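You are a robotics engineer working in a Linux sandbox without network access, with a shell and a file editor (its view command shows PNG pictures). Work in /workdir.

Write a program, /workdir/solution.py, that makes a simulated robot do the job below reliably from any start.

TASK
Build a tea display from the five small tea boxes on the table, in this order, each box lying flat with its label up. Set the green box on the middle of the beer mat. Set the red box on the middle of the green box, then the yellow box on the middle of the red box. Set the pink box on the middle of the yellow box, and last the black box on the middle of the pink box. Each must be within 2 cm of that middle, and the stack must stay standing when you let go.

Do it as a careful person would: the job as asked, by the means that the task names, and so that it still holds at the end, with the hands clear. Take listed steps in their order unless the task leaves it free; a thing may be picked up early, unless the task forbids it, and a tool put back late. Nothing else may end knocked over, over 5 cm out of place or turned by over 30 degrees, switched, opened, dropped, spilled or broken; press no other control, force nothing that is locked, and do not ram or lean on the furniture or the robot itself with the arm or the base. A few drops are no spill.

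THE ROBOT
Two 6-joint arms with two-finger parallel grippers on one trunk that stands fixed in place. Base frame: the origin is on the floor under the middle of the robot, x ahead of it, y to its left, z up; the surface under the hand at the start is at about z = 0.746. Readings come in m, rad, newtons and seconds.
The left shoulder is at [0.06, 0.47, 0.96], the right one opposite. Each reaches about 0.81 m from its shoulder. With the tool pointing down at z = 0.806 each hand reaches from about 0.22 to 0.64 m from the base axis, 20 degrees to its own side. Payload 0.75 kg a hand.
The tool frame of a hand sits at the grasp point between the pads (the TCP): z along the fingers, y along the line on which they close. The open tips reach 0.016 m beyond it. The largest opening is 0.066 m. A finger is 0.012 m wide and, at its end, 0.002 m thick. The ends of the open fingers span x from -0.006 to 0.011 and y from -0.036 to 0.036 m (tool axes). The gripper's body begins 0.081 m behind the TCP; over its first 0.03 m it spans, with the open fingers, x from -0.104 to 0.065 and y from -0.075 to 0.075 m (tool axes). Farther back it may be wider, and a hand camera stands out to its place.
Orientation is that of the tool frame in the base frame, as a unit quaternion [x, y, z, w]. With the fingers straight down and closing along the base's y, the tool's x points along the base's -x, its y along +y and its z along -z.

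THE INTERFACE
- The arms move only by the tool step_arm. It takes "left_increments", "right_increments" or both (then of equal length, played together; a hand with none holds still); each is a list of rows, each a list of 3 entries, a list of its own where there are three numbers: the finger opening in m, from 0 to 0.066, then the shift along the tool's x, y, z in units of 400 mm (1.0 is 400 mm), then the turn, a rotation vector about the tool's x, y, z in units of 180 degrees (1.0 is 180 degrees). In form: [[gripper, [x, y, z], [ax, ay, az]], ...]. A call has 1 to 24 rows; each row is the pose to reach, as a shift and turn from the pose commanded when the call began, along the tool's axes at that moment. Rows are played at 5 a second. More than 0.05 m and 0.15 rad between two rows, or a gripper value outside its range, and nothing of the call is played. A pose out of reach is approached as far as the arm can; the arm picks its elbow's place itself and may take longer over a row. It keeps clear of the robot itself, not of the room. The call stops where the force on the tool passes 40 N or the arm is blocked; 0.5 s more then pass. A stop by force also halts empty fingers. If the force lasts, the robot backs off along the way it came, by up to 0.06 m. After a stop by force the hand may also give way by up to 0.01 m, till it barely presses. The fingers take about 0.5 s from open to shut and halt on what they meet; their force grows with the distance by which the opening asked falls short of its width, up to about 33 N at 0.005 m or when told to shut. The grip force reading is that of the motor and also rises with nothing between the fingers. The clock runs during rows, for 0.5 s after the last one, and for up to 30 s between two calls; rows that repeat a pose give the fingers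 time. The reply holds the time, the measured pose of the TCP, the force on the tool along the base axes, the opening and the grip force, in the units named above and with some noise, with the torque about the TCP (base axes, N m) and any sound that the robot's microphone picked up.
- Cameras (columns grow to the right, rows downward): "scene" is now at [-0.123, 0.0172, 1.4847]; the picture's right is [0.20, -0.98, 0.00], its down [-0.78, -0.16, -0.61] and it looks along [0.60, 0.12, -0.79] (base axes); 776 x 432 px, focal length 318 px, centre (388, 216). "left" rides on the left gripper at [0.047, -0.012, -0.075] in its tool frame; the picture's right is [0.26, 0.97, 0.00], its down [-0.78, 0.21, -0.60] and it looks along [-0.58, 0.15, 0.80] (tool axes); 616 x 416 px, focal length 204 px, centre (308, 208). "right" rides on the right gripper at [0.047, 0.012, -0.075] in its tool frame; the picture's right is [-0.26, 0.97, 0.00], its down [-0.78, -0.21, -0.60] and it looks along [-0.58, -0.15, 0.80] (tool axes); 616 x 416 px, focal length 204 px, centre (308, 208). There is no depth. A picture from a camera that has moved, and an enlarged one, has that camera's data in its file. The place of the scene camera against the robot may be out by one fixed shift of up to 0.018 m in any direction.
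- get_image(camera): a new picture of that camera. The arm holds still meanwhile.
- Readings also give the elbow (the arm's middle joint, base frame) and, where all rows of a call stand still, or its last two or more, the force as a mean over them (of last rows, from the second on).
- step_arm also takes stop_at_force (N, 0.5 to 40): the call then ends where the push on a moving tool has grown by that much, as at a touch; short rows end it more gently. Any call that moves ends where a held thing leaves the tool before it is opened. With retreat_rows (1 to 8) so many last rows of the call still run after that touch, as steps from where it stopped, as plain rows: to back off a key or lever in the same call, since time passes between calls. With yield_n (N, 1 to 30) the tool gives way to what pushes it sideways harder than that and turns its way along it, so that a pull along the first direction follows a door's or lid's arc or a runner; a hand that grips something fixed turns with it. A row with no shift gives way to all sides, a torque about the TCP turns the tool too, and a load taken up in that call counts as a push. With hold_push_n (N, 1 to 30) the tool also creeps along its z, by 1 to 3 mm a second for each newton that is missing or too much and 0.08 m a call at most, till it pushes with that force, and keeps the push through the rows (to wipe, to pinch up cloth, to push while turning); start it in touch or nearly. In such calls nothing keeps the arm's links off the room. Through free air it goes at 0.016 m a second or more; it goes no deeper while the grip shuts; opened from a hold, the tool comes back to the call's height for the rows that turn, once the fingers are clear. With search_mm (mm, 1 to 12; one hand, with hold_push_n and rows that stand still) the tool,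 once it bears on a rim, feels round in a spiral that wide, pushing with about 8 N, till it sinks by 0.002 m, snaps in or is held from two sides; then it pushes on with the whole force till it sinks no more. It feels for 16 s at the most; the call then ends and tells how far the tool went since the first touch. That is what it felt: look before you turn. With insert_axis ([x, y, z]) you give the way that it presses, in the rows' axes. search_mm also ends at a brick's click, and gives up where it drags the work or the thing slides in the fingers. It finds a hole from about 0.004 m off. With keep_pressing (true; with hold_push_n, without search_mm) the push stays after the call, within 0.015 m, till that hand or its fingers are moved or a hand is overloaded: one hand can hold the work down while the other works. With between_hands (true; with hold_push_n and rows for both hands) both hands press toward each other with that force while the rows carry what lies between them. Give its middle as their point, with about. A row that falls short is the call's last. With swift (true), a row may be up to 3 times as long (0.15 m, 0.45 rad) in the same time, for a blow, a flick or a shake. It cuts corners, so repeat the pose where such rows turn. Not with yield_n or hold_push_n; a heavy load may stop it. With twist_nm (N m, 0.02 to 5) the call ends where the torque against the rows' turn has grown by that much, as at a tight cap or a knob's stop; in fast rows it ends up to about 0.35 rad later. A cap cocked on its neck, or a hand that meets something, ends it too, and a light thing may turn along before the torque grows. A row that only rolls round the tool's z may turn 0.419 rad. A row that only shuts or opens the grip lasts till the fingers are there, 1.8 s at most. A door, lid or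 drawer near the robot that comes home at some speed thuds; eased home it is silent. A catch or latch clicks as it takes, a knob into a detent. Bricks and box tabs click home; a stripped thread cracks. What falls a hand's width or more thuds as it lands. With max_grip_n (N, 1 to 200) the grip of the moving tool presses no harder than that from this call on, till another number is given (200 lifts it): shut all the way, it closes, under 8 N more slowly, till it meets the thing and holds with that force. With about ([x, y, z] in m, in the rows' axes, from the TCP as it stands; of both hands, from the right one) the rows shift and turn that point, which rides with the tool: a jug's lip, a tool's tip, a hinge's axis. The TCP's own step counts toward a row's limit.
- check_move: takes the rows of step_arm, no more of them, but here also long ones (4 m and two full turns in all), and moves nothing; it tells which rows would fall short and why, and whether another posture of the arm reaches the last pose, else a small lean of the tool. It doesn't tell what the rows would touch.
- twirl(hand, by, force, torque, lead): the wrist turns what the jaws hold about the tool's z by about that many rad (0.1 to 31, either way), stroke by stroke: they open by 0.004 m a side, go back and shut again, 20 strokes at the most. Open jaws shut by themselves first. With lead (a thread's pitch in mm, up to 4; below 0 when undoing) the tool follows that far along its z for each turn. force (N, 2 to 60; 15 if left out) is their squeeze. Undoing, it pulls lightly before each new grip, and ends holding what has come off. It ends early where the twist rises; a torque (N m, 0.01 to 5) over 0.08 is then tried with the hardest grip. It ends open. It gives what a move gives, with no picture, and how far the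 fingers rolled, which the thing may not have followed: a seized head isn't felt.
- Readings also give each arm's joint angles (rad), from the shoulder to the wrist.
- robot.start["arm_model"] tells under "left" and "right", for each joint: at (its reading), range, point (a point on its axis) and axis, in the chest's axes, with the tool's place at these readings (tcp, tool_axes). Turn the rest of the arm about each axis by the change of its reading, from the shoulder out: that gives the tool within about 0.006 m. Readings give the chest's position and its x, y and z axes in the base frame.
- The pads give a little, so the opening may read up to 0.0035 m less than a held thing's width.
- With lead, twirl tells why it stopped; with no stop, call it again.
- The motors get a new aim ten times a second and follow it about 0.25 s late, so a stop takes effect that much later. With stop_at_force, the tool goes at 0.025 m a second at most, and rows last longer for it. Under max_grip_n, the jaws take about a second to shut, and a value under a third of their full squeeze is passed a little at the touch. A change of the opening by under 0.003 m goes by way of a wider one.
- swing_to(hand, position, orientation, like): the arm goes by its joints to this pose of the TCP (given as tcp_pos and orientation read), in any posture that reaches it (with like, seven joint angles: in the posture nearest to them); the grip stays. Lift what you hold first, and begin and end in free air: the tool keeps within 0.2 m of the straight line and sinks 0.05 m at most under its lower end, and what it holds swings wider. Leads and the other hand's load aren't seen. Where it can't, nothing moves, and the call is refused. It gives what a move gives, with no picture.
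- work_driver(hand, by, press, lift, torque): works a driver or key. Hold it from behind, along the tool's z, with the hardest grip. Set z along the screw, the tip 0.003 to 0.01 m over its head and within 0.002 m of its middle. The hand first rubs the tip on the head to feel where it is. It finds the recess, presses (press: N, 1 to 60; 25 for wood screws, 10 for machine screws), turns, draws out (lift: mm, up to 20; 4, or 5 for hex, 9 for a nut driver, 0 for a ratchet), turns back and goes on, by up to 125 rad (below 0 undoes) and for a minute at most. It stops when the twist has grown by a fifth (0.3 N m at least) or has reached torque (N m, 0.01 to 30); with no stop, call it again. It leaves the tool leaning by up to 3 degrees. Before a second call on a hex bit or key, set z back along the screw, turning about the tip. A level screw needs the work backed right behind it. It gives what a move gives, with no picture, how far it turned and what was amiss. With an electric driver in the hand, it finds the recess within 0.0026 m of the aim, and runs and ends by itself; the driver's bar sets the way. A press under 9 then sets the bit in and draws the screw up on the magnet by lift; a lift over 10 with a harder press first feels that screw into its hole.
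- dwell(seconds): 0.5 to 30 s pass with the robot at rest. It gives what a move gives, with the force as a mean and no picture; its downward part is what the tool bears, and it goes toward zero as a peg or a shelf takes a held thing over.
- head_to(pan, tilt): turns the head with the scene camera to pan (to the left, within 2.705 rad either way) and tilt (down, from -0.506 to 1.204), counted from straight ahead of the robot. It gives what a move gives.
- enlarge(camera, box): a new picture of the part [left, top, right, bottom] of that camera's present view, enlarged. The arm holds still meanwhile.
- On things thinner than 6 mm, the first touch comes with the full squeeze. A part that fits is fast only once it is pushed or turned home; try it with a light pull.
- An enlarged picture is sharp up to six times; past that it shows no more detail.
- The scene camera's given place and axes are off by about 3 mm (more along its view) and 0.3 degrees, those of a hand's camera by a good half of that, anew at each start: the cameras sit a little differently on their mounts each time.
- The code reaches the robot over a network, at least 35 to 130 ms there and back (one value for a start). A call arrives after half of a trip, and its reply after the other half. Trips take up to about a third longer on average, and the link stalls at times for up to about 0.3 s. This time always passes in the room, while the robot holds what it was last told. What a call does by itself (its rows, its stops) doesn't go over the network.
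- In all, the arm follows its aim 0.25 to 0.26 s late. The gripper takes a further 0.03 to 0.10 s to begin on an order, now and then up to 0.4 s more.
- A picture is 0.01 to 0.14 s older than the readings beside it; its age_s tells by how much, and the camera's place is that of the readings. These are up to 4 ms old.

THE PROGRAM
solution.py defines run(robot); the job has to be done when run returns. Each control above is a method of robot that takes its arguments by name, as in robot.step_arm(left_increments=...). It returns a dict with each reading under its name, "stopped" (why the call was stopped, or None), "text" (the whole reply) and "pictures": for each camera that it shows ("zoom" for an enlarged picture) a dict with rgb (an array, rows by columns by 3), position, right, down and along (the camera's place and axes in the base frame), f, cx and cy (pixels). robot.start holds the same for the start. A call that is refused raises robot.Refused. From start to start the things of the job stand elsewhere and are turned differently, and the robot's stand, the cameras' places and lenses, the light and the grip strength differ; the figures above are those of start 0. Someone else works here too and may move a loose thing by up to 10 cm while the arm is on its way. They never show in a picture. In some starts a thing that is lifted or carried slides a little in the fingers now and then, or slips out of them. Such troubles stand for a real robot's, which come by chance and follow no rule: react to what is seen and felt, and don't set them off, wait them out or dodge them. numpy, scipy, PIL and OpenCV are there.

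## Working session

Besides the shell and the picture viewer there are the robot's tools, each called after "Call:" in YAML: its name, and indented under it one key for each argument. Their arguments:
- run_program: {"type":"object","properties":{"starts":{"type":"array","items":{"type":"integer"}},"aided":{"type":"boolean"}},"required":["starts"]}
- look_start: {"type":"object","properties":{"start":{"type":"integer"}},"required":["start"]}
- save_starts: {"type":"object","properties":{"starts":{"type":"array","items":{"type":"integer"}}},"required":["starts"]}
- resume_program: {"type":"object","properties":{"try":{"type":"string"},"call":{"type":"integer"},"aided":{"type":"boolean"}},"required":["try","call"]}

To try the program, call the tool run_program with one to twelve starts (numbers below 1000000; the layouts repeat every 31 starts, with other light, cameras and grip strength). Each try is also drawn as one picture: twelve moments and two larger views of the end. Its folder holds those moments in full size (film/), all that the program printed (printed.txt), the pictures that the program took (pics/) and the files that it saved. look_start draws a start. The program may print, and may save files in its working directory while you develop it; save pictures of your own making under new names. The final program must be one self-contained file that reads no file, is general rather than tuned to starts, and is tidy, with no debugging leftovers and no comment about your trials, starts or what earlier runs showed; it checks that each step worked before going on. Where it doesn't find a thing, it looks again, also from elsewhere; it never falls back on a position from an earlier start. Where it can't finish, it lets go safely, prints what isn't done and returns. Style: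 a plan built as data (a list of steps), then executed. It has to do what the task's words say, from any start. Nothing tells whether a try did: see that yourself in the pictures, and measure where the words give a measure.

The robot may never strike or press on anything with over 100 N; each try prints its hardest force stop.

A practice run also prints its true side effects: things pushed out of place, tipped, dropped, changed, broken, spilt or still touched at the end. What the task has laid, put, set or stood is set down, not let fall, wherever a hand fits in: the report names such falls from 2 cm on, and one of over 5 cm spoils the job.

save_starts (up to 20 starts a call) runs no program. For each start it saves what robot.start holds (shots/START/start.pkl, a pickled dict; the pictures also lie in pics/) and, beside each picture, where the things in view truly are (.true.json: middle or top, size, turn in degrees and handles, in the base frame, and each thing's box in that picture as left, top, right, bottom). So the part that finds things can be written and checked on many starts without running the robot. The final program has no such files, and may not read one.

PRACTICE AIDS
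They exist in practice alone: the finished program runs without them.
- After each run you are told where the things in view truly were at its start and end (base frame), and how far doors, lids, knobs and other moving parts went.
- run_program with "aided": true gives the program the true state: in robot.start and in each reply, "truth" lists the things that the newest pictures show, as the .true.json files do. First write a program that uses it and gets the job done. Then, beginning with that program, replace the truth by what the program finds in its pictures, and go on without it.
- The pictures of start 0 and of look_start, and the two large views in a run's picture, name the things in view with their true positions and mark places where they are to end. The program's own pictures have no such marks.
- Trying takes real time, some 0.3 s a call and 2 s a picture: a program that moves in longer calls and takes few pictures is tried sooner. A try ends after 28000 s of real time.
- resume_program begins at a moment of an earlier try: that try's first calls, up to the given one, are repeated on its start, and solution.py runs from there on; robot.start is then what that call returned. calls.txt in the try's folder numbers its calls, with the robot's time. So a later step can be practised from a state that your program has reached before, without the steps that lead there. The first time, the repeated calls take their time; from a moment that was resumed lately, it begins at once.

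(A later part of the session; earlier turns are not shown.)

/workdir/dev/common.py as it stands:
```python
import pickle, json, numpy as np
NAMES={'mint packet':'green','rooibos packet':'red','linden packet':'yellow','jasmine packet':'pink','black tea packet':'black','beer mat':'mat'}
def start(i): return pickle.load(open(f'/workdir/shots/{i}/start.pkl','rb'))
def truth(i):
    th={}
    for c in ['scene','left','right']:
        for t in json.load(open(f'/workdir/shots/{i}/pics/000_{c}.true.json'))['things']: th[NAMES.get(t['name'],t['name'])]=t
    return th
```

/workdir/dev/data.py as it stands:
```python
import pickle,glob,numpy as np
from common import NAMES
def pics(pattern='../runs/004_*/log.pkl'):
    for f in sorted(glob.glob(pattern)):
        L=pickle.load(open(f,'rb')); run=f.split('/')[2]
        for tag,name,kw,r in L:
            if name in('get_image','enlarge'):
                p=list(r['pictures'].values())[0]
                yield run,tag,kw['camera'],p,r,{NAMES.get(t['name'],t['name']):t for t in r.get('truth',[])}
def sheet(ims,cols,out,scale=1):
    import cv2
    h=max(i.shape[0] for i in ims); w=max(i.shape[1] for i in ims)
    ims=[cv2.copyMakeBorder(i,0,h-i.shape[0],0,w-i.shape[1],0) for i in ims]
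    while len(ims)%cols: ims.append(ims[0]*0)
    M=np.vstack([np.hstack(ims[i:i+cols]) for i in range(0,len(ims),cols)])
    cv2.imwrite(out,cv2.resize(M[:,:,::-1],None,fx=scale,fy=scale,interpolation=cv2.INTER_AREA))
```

```bash
cd /workdir; cut -c1-220 runs/006_start0/dev.txt
```

```text
[6]   move r t 8.4 [ 0.621 -0.241  0.93 ] err mm [1.9 1.1 0.3] deg [0.1 0.3 0.1] dz -1.2 elbow 1.24 lag [-1  5 16 -2  5 11] F [-21 -10  -1] w 0.066
[7]   move r t 10.0 [ 0.621 -0.241  0.86 ] err mm [-1.7  0.1 -2.4] deg [ 0.1 -0.2 -0.6] dz 2.9 elbow 1.33 lag [ 4  1  3 -6  7  3] F [5 3 7] w 0.066
[9] sight green share 0.97 vis 0.81 mm [-0.8  0.6 -2.9] deg [-1.8  1.1  3.5] mount [ 0.0477  0.013  -0.0777] 0.8833333333333333
[10]   move r t 13.1 [ 0.621 -0.241  0.81 ] err mm [1.9 0.9 1.8] deg [-0.2  0.1  0.5] dz -2.5 elbow 1.34 lag [-3  6  9 -4  4 10] F [-14  -6   4] w 0.066
[11] sight green share 0.97 vis 0.99 mm [ 0.7  2.4 -0.3] deg [-1.   0.2  0.4] mount [ 0.0477  0.013  -0.0777] 0.8833333333333333
[13]   move r t 18.8 [ 0.621 -0.241  0.8  ] err mm [-0.3  0.  -1.1] deg [-0.1 -0.1  0.3] dz 1.1 elbow 1.34 lag [-4  4 11 10  3 -6] F [-8 -4  5] w 0.0046
[14]   move r t 20.2 [ 0.621 -0.241  0.788] err mm [-3.6 -0.1 -3.8] deg [-0.  -0.4 -0.2] dz 5.1 elbow 1.33 lag [ -5  -5  11  10   6 -10] F [-17  -8  10] w 0.0046
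[15]   move r t 23.0 [ 0.581 -0.221  0.788] err mm [-6.3 -1.2 -2.9] deg [ 0.4 -0.7 -0.2] dz 5.7 elbow 1.48 lag [-4 43 -7 -9  9  3] F [20  9 -5] w 0.0046
[17]   move r t 25.5 [ 0.581 -0.221  0.838] err mm [4.6 2.2 2.6] deg [-0.1  0.4  0.3] dz -4.5 elbow 1.49 lag [  0  50  14 -13  -5  17] F [ -2  -1 -10] w 0.0046
[19] STROKE green lean 29.999999999999996 open 0.004 asked (-0.04, 0.02, 0) 0.0 press 0.004 got [-0.031  0.019  0.   ] 0.0
[20]   move r t 29.2 [ 0.581 -0.221  0.908] err mm [-0.1 -0.5  1. ] deg [ 0.   0.3 -0.2] dz -0.8 elbow 1.40 lag [ 2 53  5 -1  9 -2] F [-2  0 -9] w 0.0656
[21]   move r t 30.2 [ 0.59  -0.222  0.93 ] err mm [ 0.8 -0.5 -0.3] deg [-0.2 -0.1 -0. ] dz -0.1 elbow 1.23 lag [ 1  3 18  2 -4 -1] F [-22  -9  -4] w 0.0656
[22]   move r t 31.9 [ 0.59  -0.222  0.86 ] err mm [-1.1  1.6 -0.1] deg [ 0.1 -0.  -0.1] dz 0.5 elbow 1.32 lag [ 0  7 -3 -1  8  1] F [5 2 6] w 0.0656
[24] sight green share 1.00 vis 0.89 mm [-1.2 -3.7  0.6] deg [-0.4  0.  -0.8] mount [ 0.0477  0.013  -0.0777] 0.8833333333333333
[25]   move r t 34.7 [ 0.59  -0.222  0.81 ] err mm [-0.7  0.6 -0.6] deg [-0.  -0.  -0.2] dz 0.9 elbow 1.36 lag [ 3  8 -7  3 11 -6] F [5 4 5] w 0.0656
[26] sight green share 0.97 vis 0.98 mm [0.3 1.7 0.1] deg [-0.  -0.1  0.3] mount [ 0.0477  0.013  -0.0777] 0.8833333333333333
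[28]   move r t 38.2 [ 0.591 -0.221  0.8  ] err mm [0.6 0.9 0.2] deg [-0.4  0.4  0. ] dz -0.4 elbow 1.35 lag [-4 11  1  7 18 -4] F [-17  -9   5] w 0.0396
[29]   move r t 39.5 [ 0.591 -0.221  0.788] err mm [-5.8  0.9 -2.9] deg [-0.1 -1.  -0. ] dz 5.1 elbow 1.36 lag [-3  4 -5  9 10 -6] F [2 0 7] w 0.0396
[30]   move r t 44.3 [ 0.591 -0.221  0.788] err mm [-2.2  1.2 -2. ] deg [ 0.1 -0.4  0.2] dz 2.7 elbow 1.31 lag [ 6 -3 13  1 -7  7] F [-19  -6   6] w 0.0396
[32]   move r t 46.8 [ 0.591 -0.221  0.838] err mm [ 4.6 -1.8  2.2] deg [-0.   0.5  0.3] dz -3.9 elbow 1.29 lag [ 3 52 15 -2 -6 -1] F [ -4  -2 -10] w 0.0396
[34] STROKE green lean 25.0 open 0.04 asked (0, 0, 0) 29.999999999999996 press 0.004 got [-0.003 -0.002  0.   ] 2.9999999999999916
[35]   move r t 50.1 [ 0.591 -0.221  0.908] err mm [0.2 0.7 1.3] deg [0.4 0.2 0.1] dz -1.2 elbow 1.20 lag [ 1 53 14 -8 -5  8] F [ -2  -2 -10] w 0.0657
[36]   move r t 51.7 [ 0.587 -0.224  0.93 ] err mm [-1.9  0.2 -0.6] deg [ 0.  -0.4 -0.3] dz 1.3 elbow 1.25 lag [-3 52  8  1 -3 -8] F [ 6  2 -7] w 0.0657
[37]   move r t 53.3 [ 0.587 -0.224  0.86 ] err mm [-2.2  0.3 -1.8] deg [ 0.1 -0.3  0.3] dz 2.6 elbow 1.35 lag [-2  6 -1 -2  7  2] F [4 2 7] w 0.0657
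[39] sight green share 1.00 vis 0.88 mm [-0.1 -2.3 -0.2] deg [-0.3  0.1  0.1] mount [ 0.0477  0.013  -0.0777] 0.8833333333333333
[40]   move r t 56.2 [ 0.587 -0.224  0.81 ] err mm [-0.9 -0.1 -1. ] deg [-0.1 -0.3 -0.4] dz 1.2 elbow 1.38 lag [ 2  5 -1  4  2 -3] F [4 2 6] w 0.0657
[41] sight green share 0.98 vis 0.99 mm [0.2 1.4 0.3] deg [ 0.3 -0.1  0.3] mount [ 0.0477  0.013  -0.0777] 0.8833333333333333
[43]   move r t 60.4 [ 0.588 -0.223  0.8  ] err mm [ 3.7 -0.6 -0.1] deg [ 0.1  0.4 -0. ] dz -1.4 elbow 1.39 lag [ 1  2 18 -4  4  4] F [-16  -6   6] w 0.0402
[44]   move r t 61.4 [ 0.588 -0.223  0.8  ] err mm [ 0.9 -0.3  0.8] deg [-0.2  0.1  0.3] dz -1.1 elbow 1.38 lag [ 0  4 19  2  4  1] F [-18  -8   5] w 0.0402
[45]   move r t 62.9 [ 0.588 -0.223  0.784] err mm [-5.  -0.6 -6.8] deg [ 0.  -0.4  0.2] dz 8.3 elbow 1.38 lag [ -4 -10   1   3  14  -2] F [-12  -7  13] w 0.0402
[46]   move r t 67.5 [ 0.618 -0.224  0.784] err mm [-6.3  6.4 -8.5] deg [-0.6 -1.1 -0.9] dz 10.4 elbow 1.10 lag [  4 -20  -3  -2   3 -13] F [-15  -7  18] w 0.0403
[48]   move r t 70.0 [ 0.618 -0.224  0.834] err mm [ 2.2 -0.2  3.4] deg [-0.1  0.2 -0.2] dz -4.0 elbow 1.09 lag [ 4 54 14 -2 -7  1] F [ 0  0 -9] w 0.0399
[50] STROKE green lean 25.0 open 0.04 asked (0.03, 0, 0) -29.999999999999996 press 0.008 got [0.02  0.005 0.   ] -11.000000000000002
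[51]   move r t 73.3 [ 0.618 -0.224  0.904] err mm [ 1.3 -0.1  2.4] deg [-0.   0.1 -0. ] dz -2.7 elbow 1.01 lag [ 4 54 17 -5 -6  5] F [ -3  -2 -10] w 0.0659
[52]   move r t 75.1 [ 0.515 -0.282  0.93 ] err mm [ 0.1 -0.9 -0.3] deg [-0.3  0.1 -0. ] dz 0.3 elbow 1.25 lag [ 0 48  0  1 -7 -1] F [22 11  0] w 0.0659
[53]   move r t 76.7 [ 0.515 -0.282  0.86 ] err mm [-0.1 -0.2 -1.6] deg [-0.  -0.3 -0. ] dz 1.6 elbow 1.37 lag [-4  0  5  3 -2 -5] F [5 1 6] w 0.0659
[55] sight yellow share 1.00 vis 1.00 mm [ 7.4 -5.9  0.8] deg [-0.1 -0.9 -1.3] mount [ 0.0477  0.013  -0.0777] 0.8833333333333333
[56]   move r t 79.6 [ 0.515 -0.282  0.81 ] err mm [0.1 0.2 0.4] deg [ 0.1  0.  -0.1] dz -0.4 elbow 1.42 lag [ 4  3  1  1  2 -4] F [4 3 6] w 0.0659
[57] sight yellow share 1.00 vis 0.93 mm [-1.6  1.7  0.1] deg [-0.5 -0.4  0.2] mount [ 0.0477  0.013  -0.0777] 0.8833333333333333
[59]   move r t 83.5 [ 0.519 -0.28   0.798] err mm [ 1.4 -0.  -0.1] deg [ 0.1  0.  -0.1] dz 0.1 elbow 1.40 lag [-3  3 18  1  0 -4] F [-18  -8   5] w 0.0452
[60]   move r t 84.9 [ 0.519 -0.28   0.786] err mm [-3.3  0.8 -5.1] deg [ 0.1 -0.6  0.2] dz 5.1 elbow 1.39 lag [-1 -2  8 -4  8  3] F [-12  -6  10] w 0.0455
[61]   move r t 87.9 [ 0.479 -0.28   0.786] err mm [-5.4 -0.9 -5.2] deg [ 0.1 -1.4 -0.3] dz 5.2 elbow 1.59 lag [-5 34 -4 -2 -2 -7] F [20  7 -3] w 0.0455
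[63]   move r t 90.4 [ 0.479 -0.28   0.836] err mm [1.6 1.8 2.8] deg [-0.2  0.1  0. ] dz -2.8 elbow 1.58 lag [ -1  43  18   0 -10   5] F [ -3  -1 -10] w 0.0449
[65] STROKE yellow lean 0.0 open 0.045 asked (-0.04, 0, 0) 0.0 press 0.004 got [-0.033  0.     0.   ] -3.000000000000017
[66]   move r t 93.7 [ 0.479 -0.28   0.906] err mm [ 0.1 -1.   1.4] deg [ 0.   0.3 -0.2] dz -1.4 elbow 1.48 lag [ 1 47 12  0 -1 -2] F [  0   0 -10] w 0.0661
[67]   move r t 94.7 [ 0.482 -0.282  0.93 ] err mm [ 0.3  1.2 -1.4] deg [ 0.1 -0.  -0.1] dz 1.4 elbow 1.43 lag [ 6 44 14 -4  0  6] F [  0   0 -10] w 0.0661
[68]   move r t 96.3 [ 0.482 -0.282  0.86 ] err mm [-0.8 -0.5 -1.2] deg [-0.1 -0.2  0.2] dz 1.2 elbow 1.53 lag [ 4  4 -1  4  3 -4] F [4 3 7] w 0.0661
[70] sight yellow share 1.00 vis 1.00 mm [ 1.  -1.   0.1] deg [ 0.3 -0.4  0.3] mount [ 0.0477  0.013  -0.0777] 0.8833333333333333
[71]   move r t 99.2 [ 0.482 -0.282  0.81 ] err mm [-0.6 -0.7 -2. ] deg [-0.1 -0.   0.1] dz 2.0 elbow 1.59 lag [ 3  4 -6  6  9 -5] F [4 2 6] w 0.0661
[72] sight yellow share 1.00 vis 0.93 mm [-1.1  1.   0.3] deg [-0.3  0.3  0.4] mount [ 0.0477  0.013  -0.0777] 0.8833333333333333
[74]   move r t 103.2 [ 0.486 -0.28   0.798] err mm [1.4 1.3 0. ] deg [-0.1 -0.1 -0.1] dz -0.0 elbow 1.57 lag [-1  2 17 -1 -1  3] F [-16  -8   5] w 0.0446
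[75]   move r t 104.6 [ 0.486 -0.28   0.786] err mm [-2.5  0.4 -4.6] deg [-0.1 -0.3  0.3] dz 4.6 elbow 1.56 lag [ 3 -3  8  4 11  1] F [-17  -7  10] w 0.0445
[77]   move r t 111.0 [ 0.484 -0.278  0.786] err mm [-6.  -0.9 -5.4] deg [ 0.8 -1.3 -0.1] dz 5.4 elbow 1.60 lag [ 1 32 -1  2 -3  5] F [15  7 -3] w 0.0447
[79]   move r t 113.6 [ 0.484 -0.278  0.836] err mm [0.9 2.4 2.9] deg [-0.4  0.3 -0.3] dz -2.9 elbow 1.58 lag [ 5 45 15  1 -3  3] F [-4 -1 -9] w 0.0447
[81] STROKE yellow lean 0.0 open 0.045 asked (0.0, 0, 0) 40.0 press 0.004 got [ 0.    -0.005  0.   ] 11.000000000000002
[82]   move r t 116.9 [ 0.484 -0.278  0.906] err mm [ 0.7 -1.6  0.1] deg [ 0.  -0.  -0.1] dz -0.1 elbow 1.49 lag [ 2 45 12 -2 -3  0] F [ -2   0 -10] w 0.0653
[83]   move r t 117.9 [ 0.482 -0.287  0.93 ] err mm [-0.3 -0.5 -0.6] deg [ 0.1 -0.1  0.2] dz 0.6 elbow 1.47 lag [ 3 45 12 -3 -2  7] F [ -2  -1 -10] w 0.0653
[84]   move r t 119.5 [ 0.482 -0.287  0.86 ] err mm [ 0.7 -0.7 -1.8] deg [ 0.  -0.2  0.4] dz 1.8 elbow 1.58 lag [ 0  1  2  5  3 -2] F [2 2 5] w 0.0653
[86] sight yellow share 0.95 vis 1.00 mm [-0.  -2.8  0. ] deg [-1.7  0.2 -1. ] mount [ 0.0477  0.013  -0.0777] 0.8833333333333333
[87]   move r t 122.3 [ 0.482 -0.287  0.81 ] err mm [0.5 1.4 0.5] deg [-0.1  0.1 -0. ] dz -0.5 elbow 1.60 lag [-2  5  1  3  4 -2] F [-1 -1  5] w 0.0653
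[88] sight yellow share 0.96 vis 1.00 mm [0.4 0.8 0.2] deg [-0.4  0.2  0.3] mount [ 0.0477  0.013  -0.0777] 0.8833333333333333
[89]   move r t 123.7 [ 0.482 -0.287  0.801] err mm [ 0.1  0.5 -0.2] deg [-0.1 -0.  -0.2] dz 0.2 elbow 1.59 lag [ 3  5 10  1  6 -1] F [-17  -6   4] w 0.0653
[90] sight yellow share 0.98 vis 1.00 mm [-0.2  0.1 -0.2] deg [-0.1  0.1  0.1] mount [ 0.0477  0.013  -0.0777] 0.8833333333333333
[91]   move r t 124.8 [ 0.482 -0.287  0.797] err mm [ 0.9 -0.7 -1. ] deg [ 0.  -0.1 -0. ] dz 1.0 elbow 1.59 lag [ 2  3 10  4  5 -7] F [-14  -5   4] w 0.0653
[92]   move r t 126.6 [ 0.482 -0.287  0.769] err mm [-1.8 -0.9 -1.1] deg [ 0.2 -0.3  0.2] dz 1.1 elbow 1.59 lag [-2  3 -4  3  4 -1] F [3 1 6] w 0.0653
[93] sight yellow share 0.99 vis 0.86 mm [-0.4  0.1 -0. ] deg [0.  0.3 0.2] mount [ 0.0477  0.013  -0.0777] 0.8833333333333333
[93] at grasp mm [-2.5 -1.2 -0.5] deg [ 0.6 -0.3  0.4]
[94] grip 0.0586 15.3 mm [-1.2 -0.5  0.9] deg [ 0.4 -0.   0.4]
[96]   move r t 131.3 [ 0.482 -0.287  0.819] err mm [0.8 2.1 3.1] deg [-0.4  0.6 -0.4] dz -3.1 elbow 1.57 lag [ 6 48 10 -5  1  1] F [ -3  -1 -10] w 0.0586
[98]   move r t 134.0 [ 0.482 -0.287  0.766] err mm [ 0.7 -3.2 -2.1] deg [ 0.2 -0.1  0.4] dz 2.1 elbow 1.58 lag [ 1  6 -6  1  7 -1] F [6 4 7] w 0.0586
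[100]   move r t 138.2 [ 0.482 -0.287  0.819] err mm [-0.7  3.4  3.2] deg [-0.4  0.2 -0.5] dz -3.2 elbow 1.57 lag [ 3 47 13  1 -3 -1] F [ 2  0 -8] w 0.0661
[102]   move r t 140.3 [ 0.482 -0.287  0.919] err mm [-1.3 -0.1 -1.7] deg [ 0.1  0.  -0. ] dz 1.7 elbow 1.44 lag [ 6 48  7 -4  2  6] F [-2  0 -9] w 0.0661
[104]   move r t 146.6 [ 0.499 -0.085  0.93 ] err mm [ 1.8  1.6 -1.6] deg [-0.3  0.2  0.2] dz 0.3 elbow 0.69 lag [ 0 10  8  7 -1 -1] F [-15 -21  -2] w 0.0661
[105]   move r t 148.2 [ 0.499 -0.085  0.86 ] err mm [ 0.1  1.2 -1.7] deg [-0.2  0.2  0.2] dz 1.4 elbow 0.83 lag [ 4  8 -6 12  6 -5] F [4 7 6] w 0.0661
[107] sight red share 0.74 vis 0.82 mm [-5.2  9.3  5.1] deg [1.6 1.5 0.4] mount [ 0.0477  0.013  -0.0777] 0.8833333333333333
[108]   move r t 151.0 [ 0.499 -0.085  0.81 ] err mm [-1.1 -0.3  0.4] deg [ 0.2 -0.2 -0.1] dz 0.3 elbow 0.90 lag [ 4  8 -5  7  8 -7] F [2 3 6] w 0.0661
[109] sight red share 0.91 vis 0.86 mm [-1.  -4.8  0.6] deg [4.2 0.7 0.4] mount [ 0.0477  0.013  -0.0777] 0.8833333333333333
[110]   move r t 152.6 [ 0.499 -0.085  0.801] err mm [1.4 0.8 0.8] deg [-0.1 -0.   0.1] dz -1.4 elbow 0.94 lag [-2 13 -8  5  9 -2] F [5 8 4] w 0.0661
[111] sight red share 0.98 vis 1.00 mm [-0.7 -0.3 -0.5] deg [ 0.2 -0.1  0.1] mount [ 0.0477  0.013  -0.0777] 0.8833333333333333
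[112]   move r t 154.8 [ 0.499 -0.085  0.769] err mm [ 0.3  1.9 -1.2] deg [-0.2  0.3  0. ] dz 0.8 elbow 0.92 lag [ 3 10  4 10  7 -9] F [-14 -17   6] w 0.0661
[113] sight red share 0.63 vis 0.86 mm [-0.1  0.7  1.2] deg [ 0.1 -0.2 -0.6] mount [ 0.0477  0.013  -0.0777] 0.8833333333333333
[113] at grasp mm [ 1.5  1.6 -0.7] deg [-0.7  0.3 -0.3]
[114] grip 0.0586 15.9 mm [ 0.9  2.7 -0.5] deg [-1.1  0.1 -0.2]
[116]   move r t 159.4 [ 0.499 -0.085  0.819] err mm [ 4.1 -0.9  3.6] deg [ 0.4  0.5 -0.2] dz -5.3 elbow 0.91 lag [ 3 58 10  6 -1  1] F [-2 -3 -9] w 0.0586
[118]   move r t 163.5 [ 0.581 -0.052  0.822] err mm [ 2.3 -0.7  0.5] deg [0.2 0.5 0. ] dz -1.8 elbow 1.06 lag [ 4  9 10 -4 11  6] F [-20 -17   5] w 0.0586
[120]   move r t 167.2 [ 0.623 -0.12   0.822] err mm [-1.2 -0.2  1.5] deg [-0.2 -0.5  0. ] dz -0.6 elbow 1.10 lag [ 4 56  1  0  5  1] F [26 16 -7] w 0.0586
[122]   move r t 169.2 [ 0.623 -0.12   0.792] err mm [ 4.3 -2.3  0.5] deg [ 0.3  0.8 -0.5] dz -2.9 elbow 1.12 lag [ 3  8  6 -6 14  8] F [-18 -11   4] w 0.0586
[124]   move r t 170.5 [ 0.623 -0.12   0.778] err mm [2.6 0.8 0.4] deg [-0.2  0.5  0.5] dz -1.8 elbow 1.11 lag [-3  9  9 -1 17  0] F [-20 -12   6] w 0.0586
[125]   move r t 171.5 [ 0.623 -0.12   0.772] err mm [-1.4  0.6 -0.3] deg [ 0.  -0.6 -0.4] dz 1.0 elbow 1.11 lag [-2  7 13 -1  5  0] F [-15 -10   7] w 0.0586
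[126]   move r t 172.7 [ 0.623 -0.12   0.768] err mm [-0.7  1.2 -1. ] deg [-0.1 -0.3  0.1] dz 1.2 elbow 1.11 lag [ 5  4 19  0 -4 -1] F [-16  -9   5] w 0.0586
[127] opened mm [ 1.2 -0.   2.2] deg [ 0.1 -0.3  0.5]
[128]   move r t 176.9 [ 0.623 -0.12   0.822] err mm [5.1 1.  3.6] deg [-0.2  0.7 -0.2] dz -5.9 elbow 1.11 lag [ 4 58  8 -3 -1  3] F [-1  0 -9] w 0.0659
[129] placed (0.6310 -0.1210 0.7630) yaw -60.0 tilt 0.0 on (0.6230 -0.1200 0.7470) yaw -24.0 tilt 0.0
[130]   move r t 178.8 [ 0.623 -0.12   0.892] err mm [ 1.1 -0.8 -0.7] deg [-0.3  0.   0.5] dz -0.1 elbow 1.06 lag [ 2 54 18  3 -4 -6] F [-2 -2 -9] w 0.0659
[131]   move r t 183.2 [ 0.402 -0.079  0.93 ] err mm [0.7 0.3 1.4] deg [-0.2  0.2 -0.2] dz -1.6 elbow 1.32 lag [-3 50 12  1 -5  1] F [-1 -2 -9] w 0.0659
[132]   move r t 184.9 [ 0.402 -0.079  0.86 ] err mm [-2.7 -1.6 -1.5] deg [ 0.2 -0.1 -0.5] dz 2.3 elbow 1.42 lag [-1  8 -9 -4  7  1] F [4 3 6] w 0.0659
[134] sight black share 0.84 vis 0.73 mm [  7.1  13.3 -13.1] deg [ 2.1 -0.2  0.4] mount [ 0.0477  0.013  -0.0777] 0.8833333333333333
[135]   move r t 188.3 [ 0.402 -0.079  0.81 ] err mm [1.7 2.4 1.4] deg [-0.3  0.2  0.2] dz -1.9 elbow 1.51 lag [ 3  7 -5 -4  5  4] F [4 3 6] w 0.0659
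[136] sight black share 1.00 vis 1.00 mm [ 0.8 -4.4  2.1] deg [ 4.3 -0.5  0.5] mount [ 0.0477  0.013  -0.0777] 0.8833333333333333
[137]   move r t 189.8 [ 0.402 -0.079  0.801] err mm [0.8 0.8 0.2] deg [0.2 0.2 0.1] dz -0.4 elbow 1.44 lag [-2  4 16 -2 -8  1] F [-14 -16   4] w 0.0659
[138] sight black share 0.98 vis 1.00 mm [-1.5  1.   0.9] deg [0.5 0.1 0. ] mount [ 0.0477  0.013  -0.0777] 0.8833333333333333
[139]   move r t 191.0 [ 0.402 -0.079  0.797] err mm [ 0.3  1.  -0.1] deg [-0.3  0.2 -0.2] dz 0.0 elbow 1.43 lag [4 7 9 0 1 2] F [-16 -15   3] w 0.0659
[140]   move r t 192.0 [ 0.402 -0.079  0.797] err mm [-0.1 -0.5  0.1] deg [ 0.  -0.   0.1] dz -0.1 elbow 1.43 lag [ 3  9  7 -2  4 -1] F [-6 -6  4] w 0.0659
[141]   move r t 193.8 [ 0.402 -0.079  0.769] err mm [-1.  -1.9 -2.7] deg [0.4 0.  0.1] dz 2.9 elbow 1.43 lag [ 3  4 -3 -7  5 10] F [4 3 6] w 0.0659
[142] sight black share 0.99 vis 0.85 mm [ 0.2 -0.4  0.6] deg [-0.3  0.2  0.1] mount [ 0.0477  0.013  -0.0777] 0.8833333333333333
[142] at grasp mm [-1.5 -2.4 -1.7] deg [0.3 0.3 0.3]
[143] grip 0.0583 16.4 mm [-0.1 -1.8 -0.6] deg [0.2 0.2 0.3]
[145]   move r t 198.5 [ 0.402 -0.079  0.819] err mm [ 2.9 -0.2  3.9] deg [-0.2  0.3  0.3] dz -4.6 elbow 1.42 lag [ 3 54  8 -2 -4  2] F [ -4  -1 -10] w 0.0583
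[146] too far [ 0.5587  1.2759  0.3076  0.0132  1.2664 -0.0717]
[147]   move r t 203.0 [ 0.581 -0.052  0.85 ] err mm [ 3.2 -2.  -7.3] deg [ 0.2 -1.3  0.1] dz 5.8 elbow 0.29 lag [  5 -33  79  -4 -47   0] F [1 1 3] w 0.0583
[149]   move r t 206.7 [ 0.623 -0.12   0.85 ] err mm [5.8 0.  4. ] deg [-0.   0.3  0.1] dz -5.7 elbow 0.28 lag [  5  -9  66  -4 -30   5] F [-13  -7   0] w 0.0583
[151]   move r t 208.6 [ 0.623 -0.12   0.82 ] err mm [ 4.7 -1.   2.5] deg [-0.   0.4  0.2] dz -3.9 elbow 0.37 lag [  3 -71 159  -4 -77   8] F [0 0 5] w 0.0583
[153]   move r t 209.9 [ 0.623 -0.12   0.806] err mm [-8.9 -1.8  0.9] deg [-0.  -3.3 -0.3] dz 2.2 elbow 0.39 lag [  2 -74 171  -3 -82   0] F [5 3 4] w 0.0583
[154]   move r t 211.2 [ 0.623 -0.12   0.8  ] err mm [-2.5 -1.3 -0.3] deg [ 0.1 -1.3 -0.4] dz 1.2 elbow 0.40 lag [ -5 -59 141   2 -91 -11] F [22 12  5] w 0.0583
[155]   move r t 212.2 [ 0.623 -0.12   0.796] err mm [-2.3 -1.  -5.7] deg [ 0.1 -1.1 -0.3] dz 6.2 elbow 0.43 lag [  -6 -105  218    0 -140  -18] F [-2 -4  6] w 0.0583
[156] opened mm [ 2.6  0.6 -0.9] deg [ 0.1 -0.   0.2]
[157] STOPPED step_arm stopped in row 9 (right hand): the force on the tool passed its limit at 40 N (the readings are from after the stop); the commanded pose is now the measured one
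[157]   move r t 216.1 [ 0.623 -0.12   0.85 ] err mm [13.2  0.   7.7] deg [-0.  -0.  -0.4] dz -11.7 elbow 0.52 lag [0 0 0 0 0 0] F [-33 -20  -2] w 0.066
[157] Traceback (most recent call last):
  File "solution.py", line 603, in run
    try: _run(_Spy(robot))
         ~~~~^^^^^^^^^^^^^
  File "solution.py", line 557, in run
    arm.set_fingers(OPEN); say('opened',diff(P,arm.tool)); arm.move(shifted(P,UP*.05)); arm.view()
                                                           ~~~~~~~~^^^^^^^^^^^^^^^^^^^
  File "solution.py", line 596, in _lmove
    try: _move(s, *goals, **kw)
         ~~~~~^^^^^^^^^^^^^^^^^
  File "solution.py", line 454, in move
    self.play(aims + aims[-1:])
    ~~~~~~~~~^^^^^^^^^^^^^^^^^^
  File "solution.py", line 439, in play
    raise Trouble(f"the {self.side} arm was stopped: {self.stopped}")
<run_path>.Trouble: the right arm was stopped: stopped in row 9 (right hand): the force on the tool passed its limit at 40 N (the readings are from after the stop); the commanded pose is now the measured one
```

View /workdir/runs/006_start0/film.png

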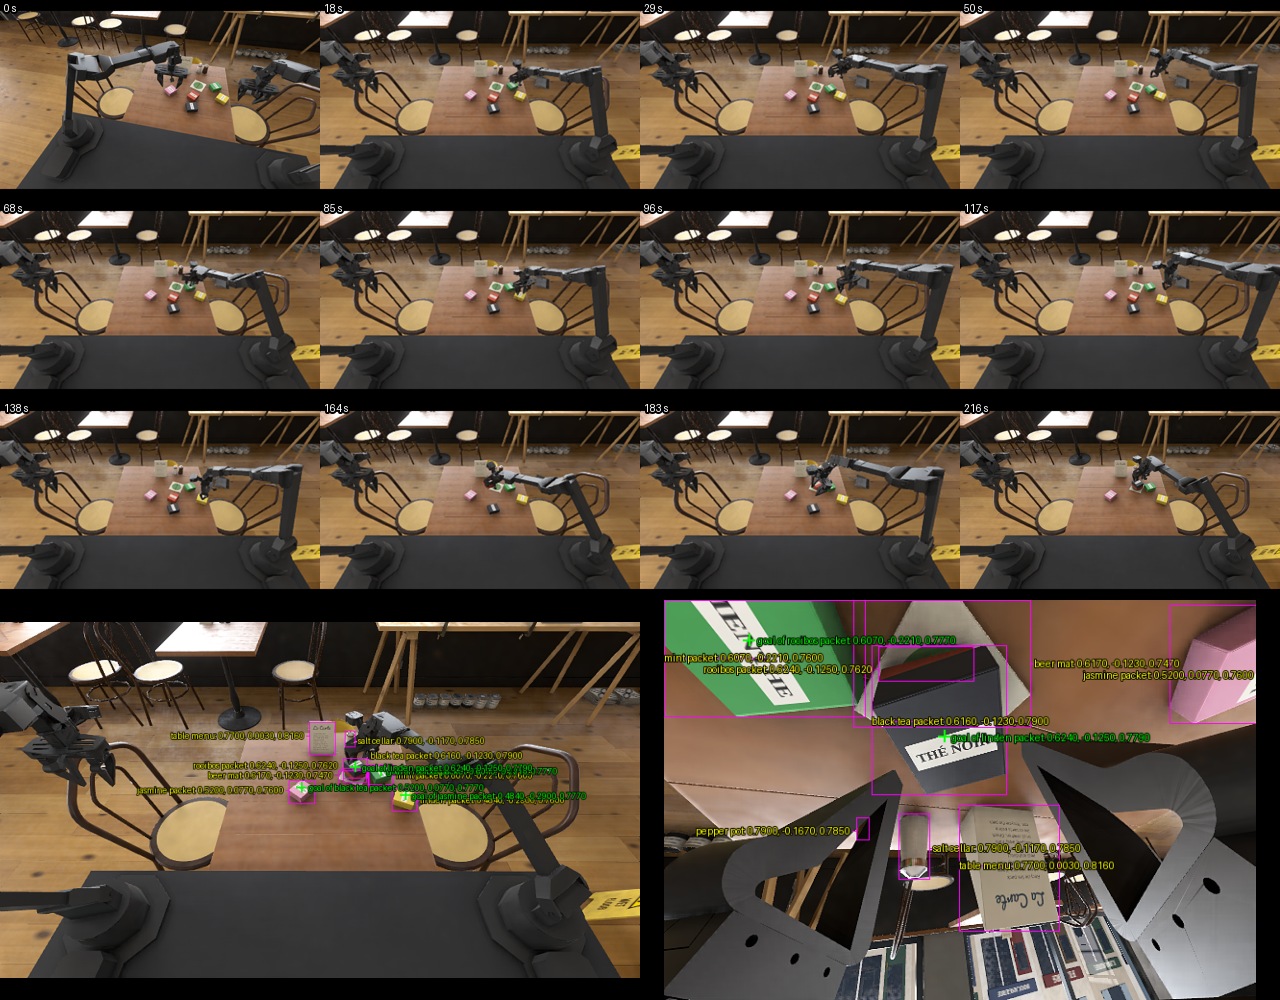

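```bash
cd /workdir/dev; cat > lp.py <<'E'
import pickle,sys,cv2,numpy as np
from data import sheet
def load(run): return pickle.load(open(f'/workdir/runs/{run}/log.pkl','rb'))
if __name__=='__main__':
    L=load(sys.argv[1]); ims=[]
    for k in map(int,sys.argv[2:]):
        im=list(L[k-1][2]['pictures'].values())[0]['rgb'].copy(); cv2.putText(im,str(k),(5,20),0,.7,(255,255,0),2); ims.append(im)
    sheet(ims,3,'a.png',.85)
E
python3 lp.py 006_start0 107 113 115 117 119 121 123 134 144 146 148 150 95 97 93
```

```text
(no output)
```

View /workdir/dev/a.png

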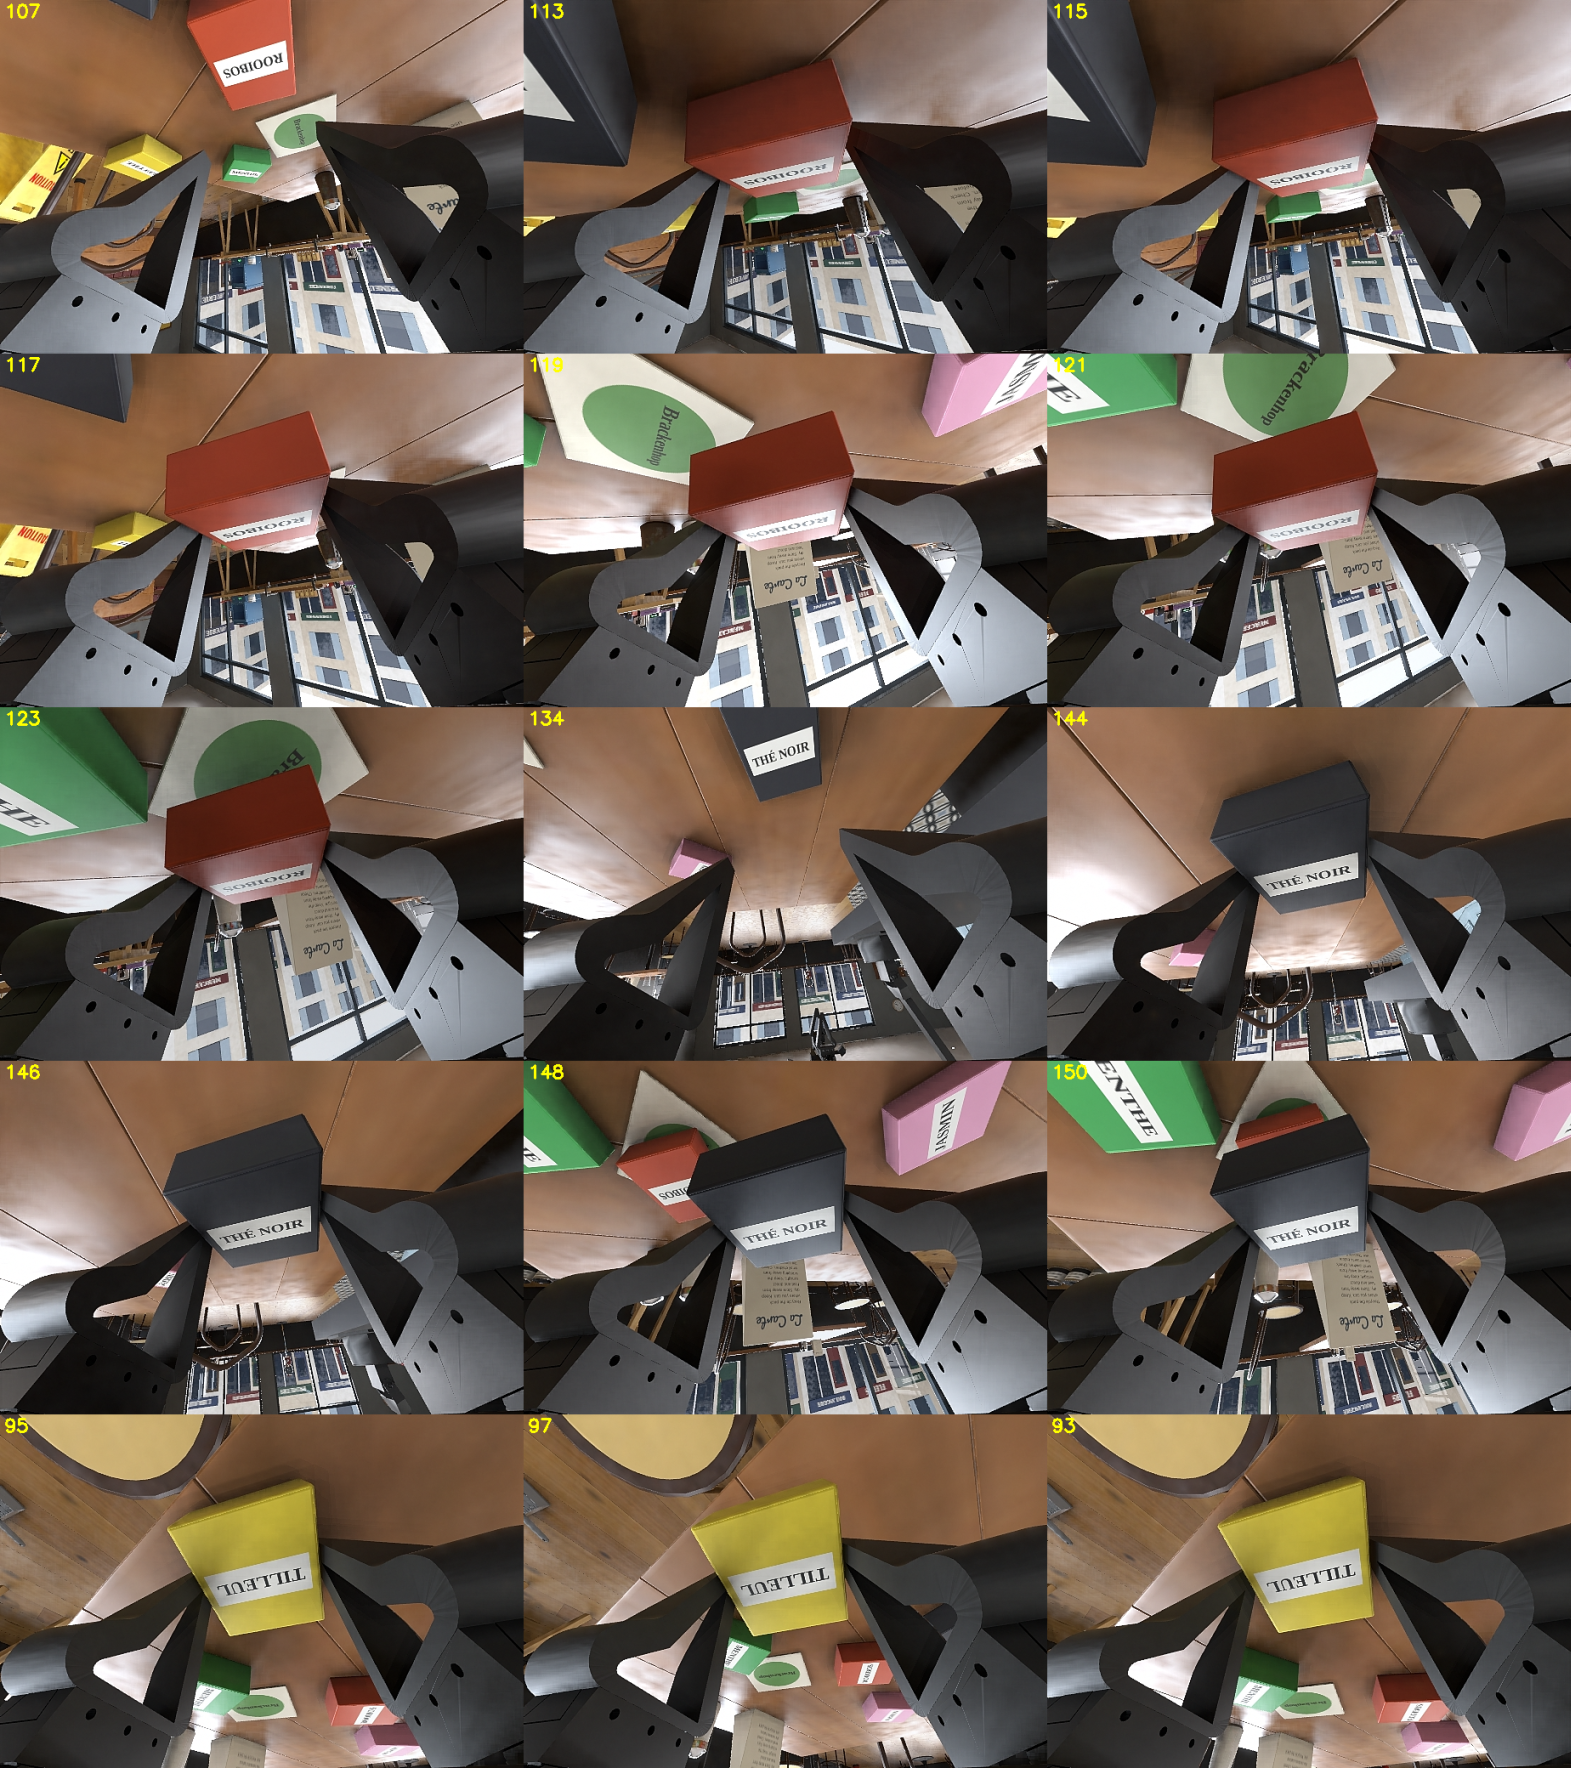

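```bash
cd /workdir/dev; python3 - <<'E'
from data import *
ims=[c['rgb'] for run,tag,cam,c,r,T in pics() if tag=='table']
print([run for run,tag,cam,c,r,T in pics() if tag=='table'])
sheet(ims,2,'a.png')
E
```

```text
['004_start1', '004_start11', '004_start17', '004_start20', '004_start27', '004_start3', '004_start30', '004_start4', '004_start5', '004_start8']
```

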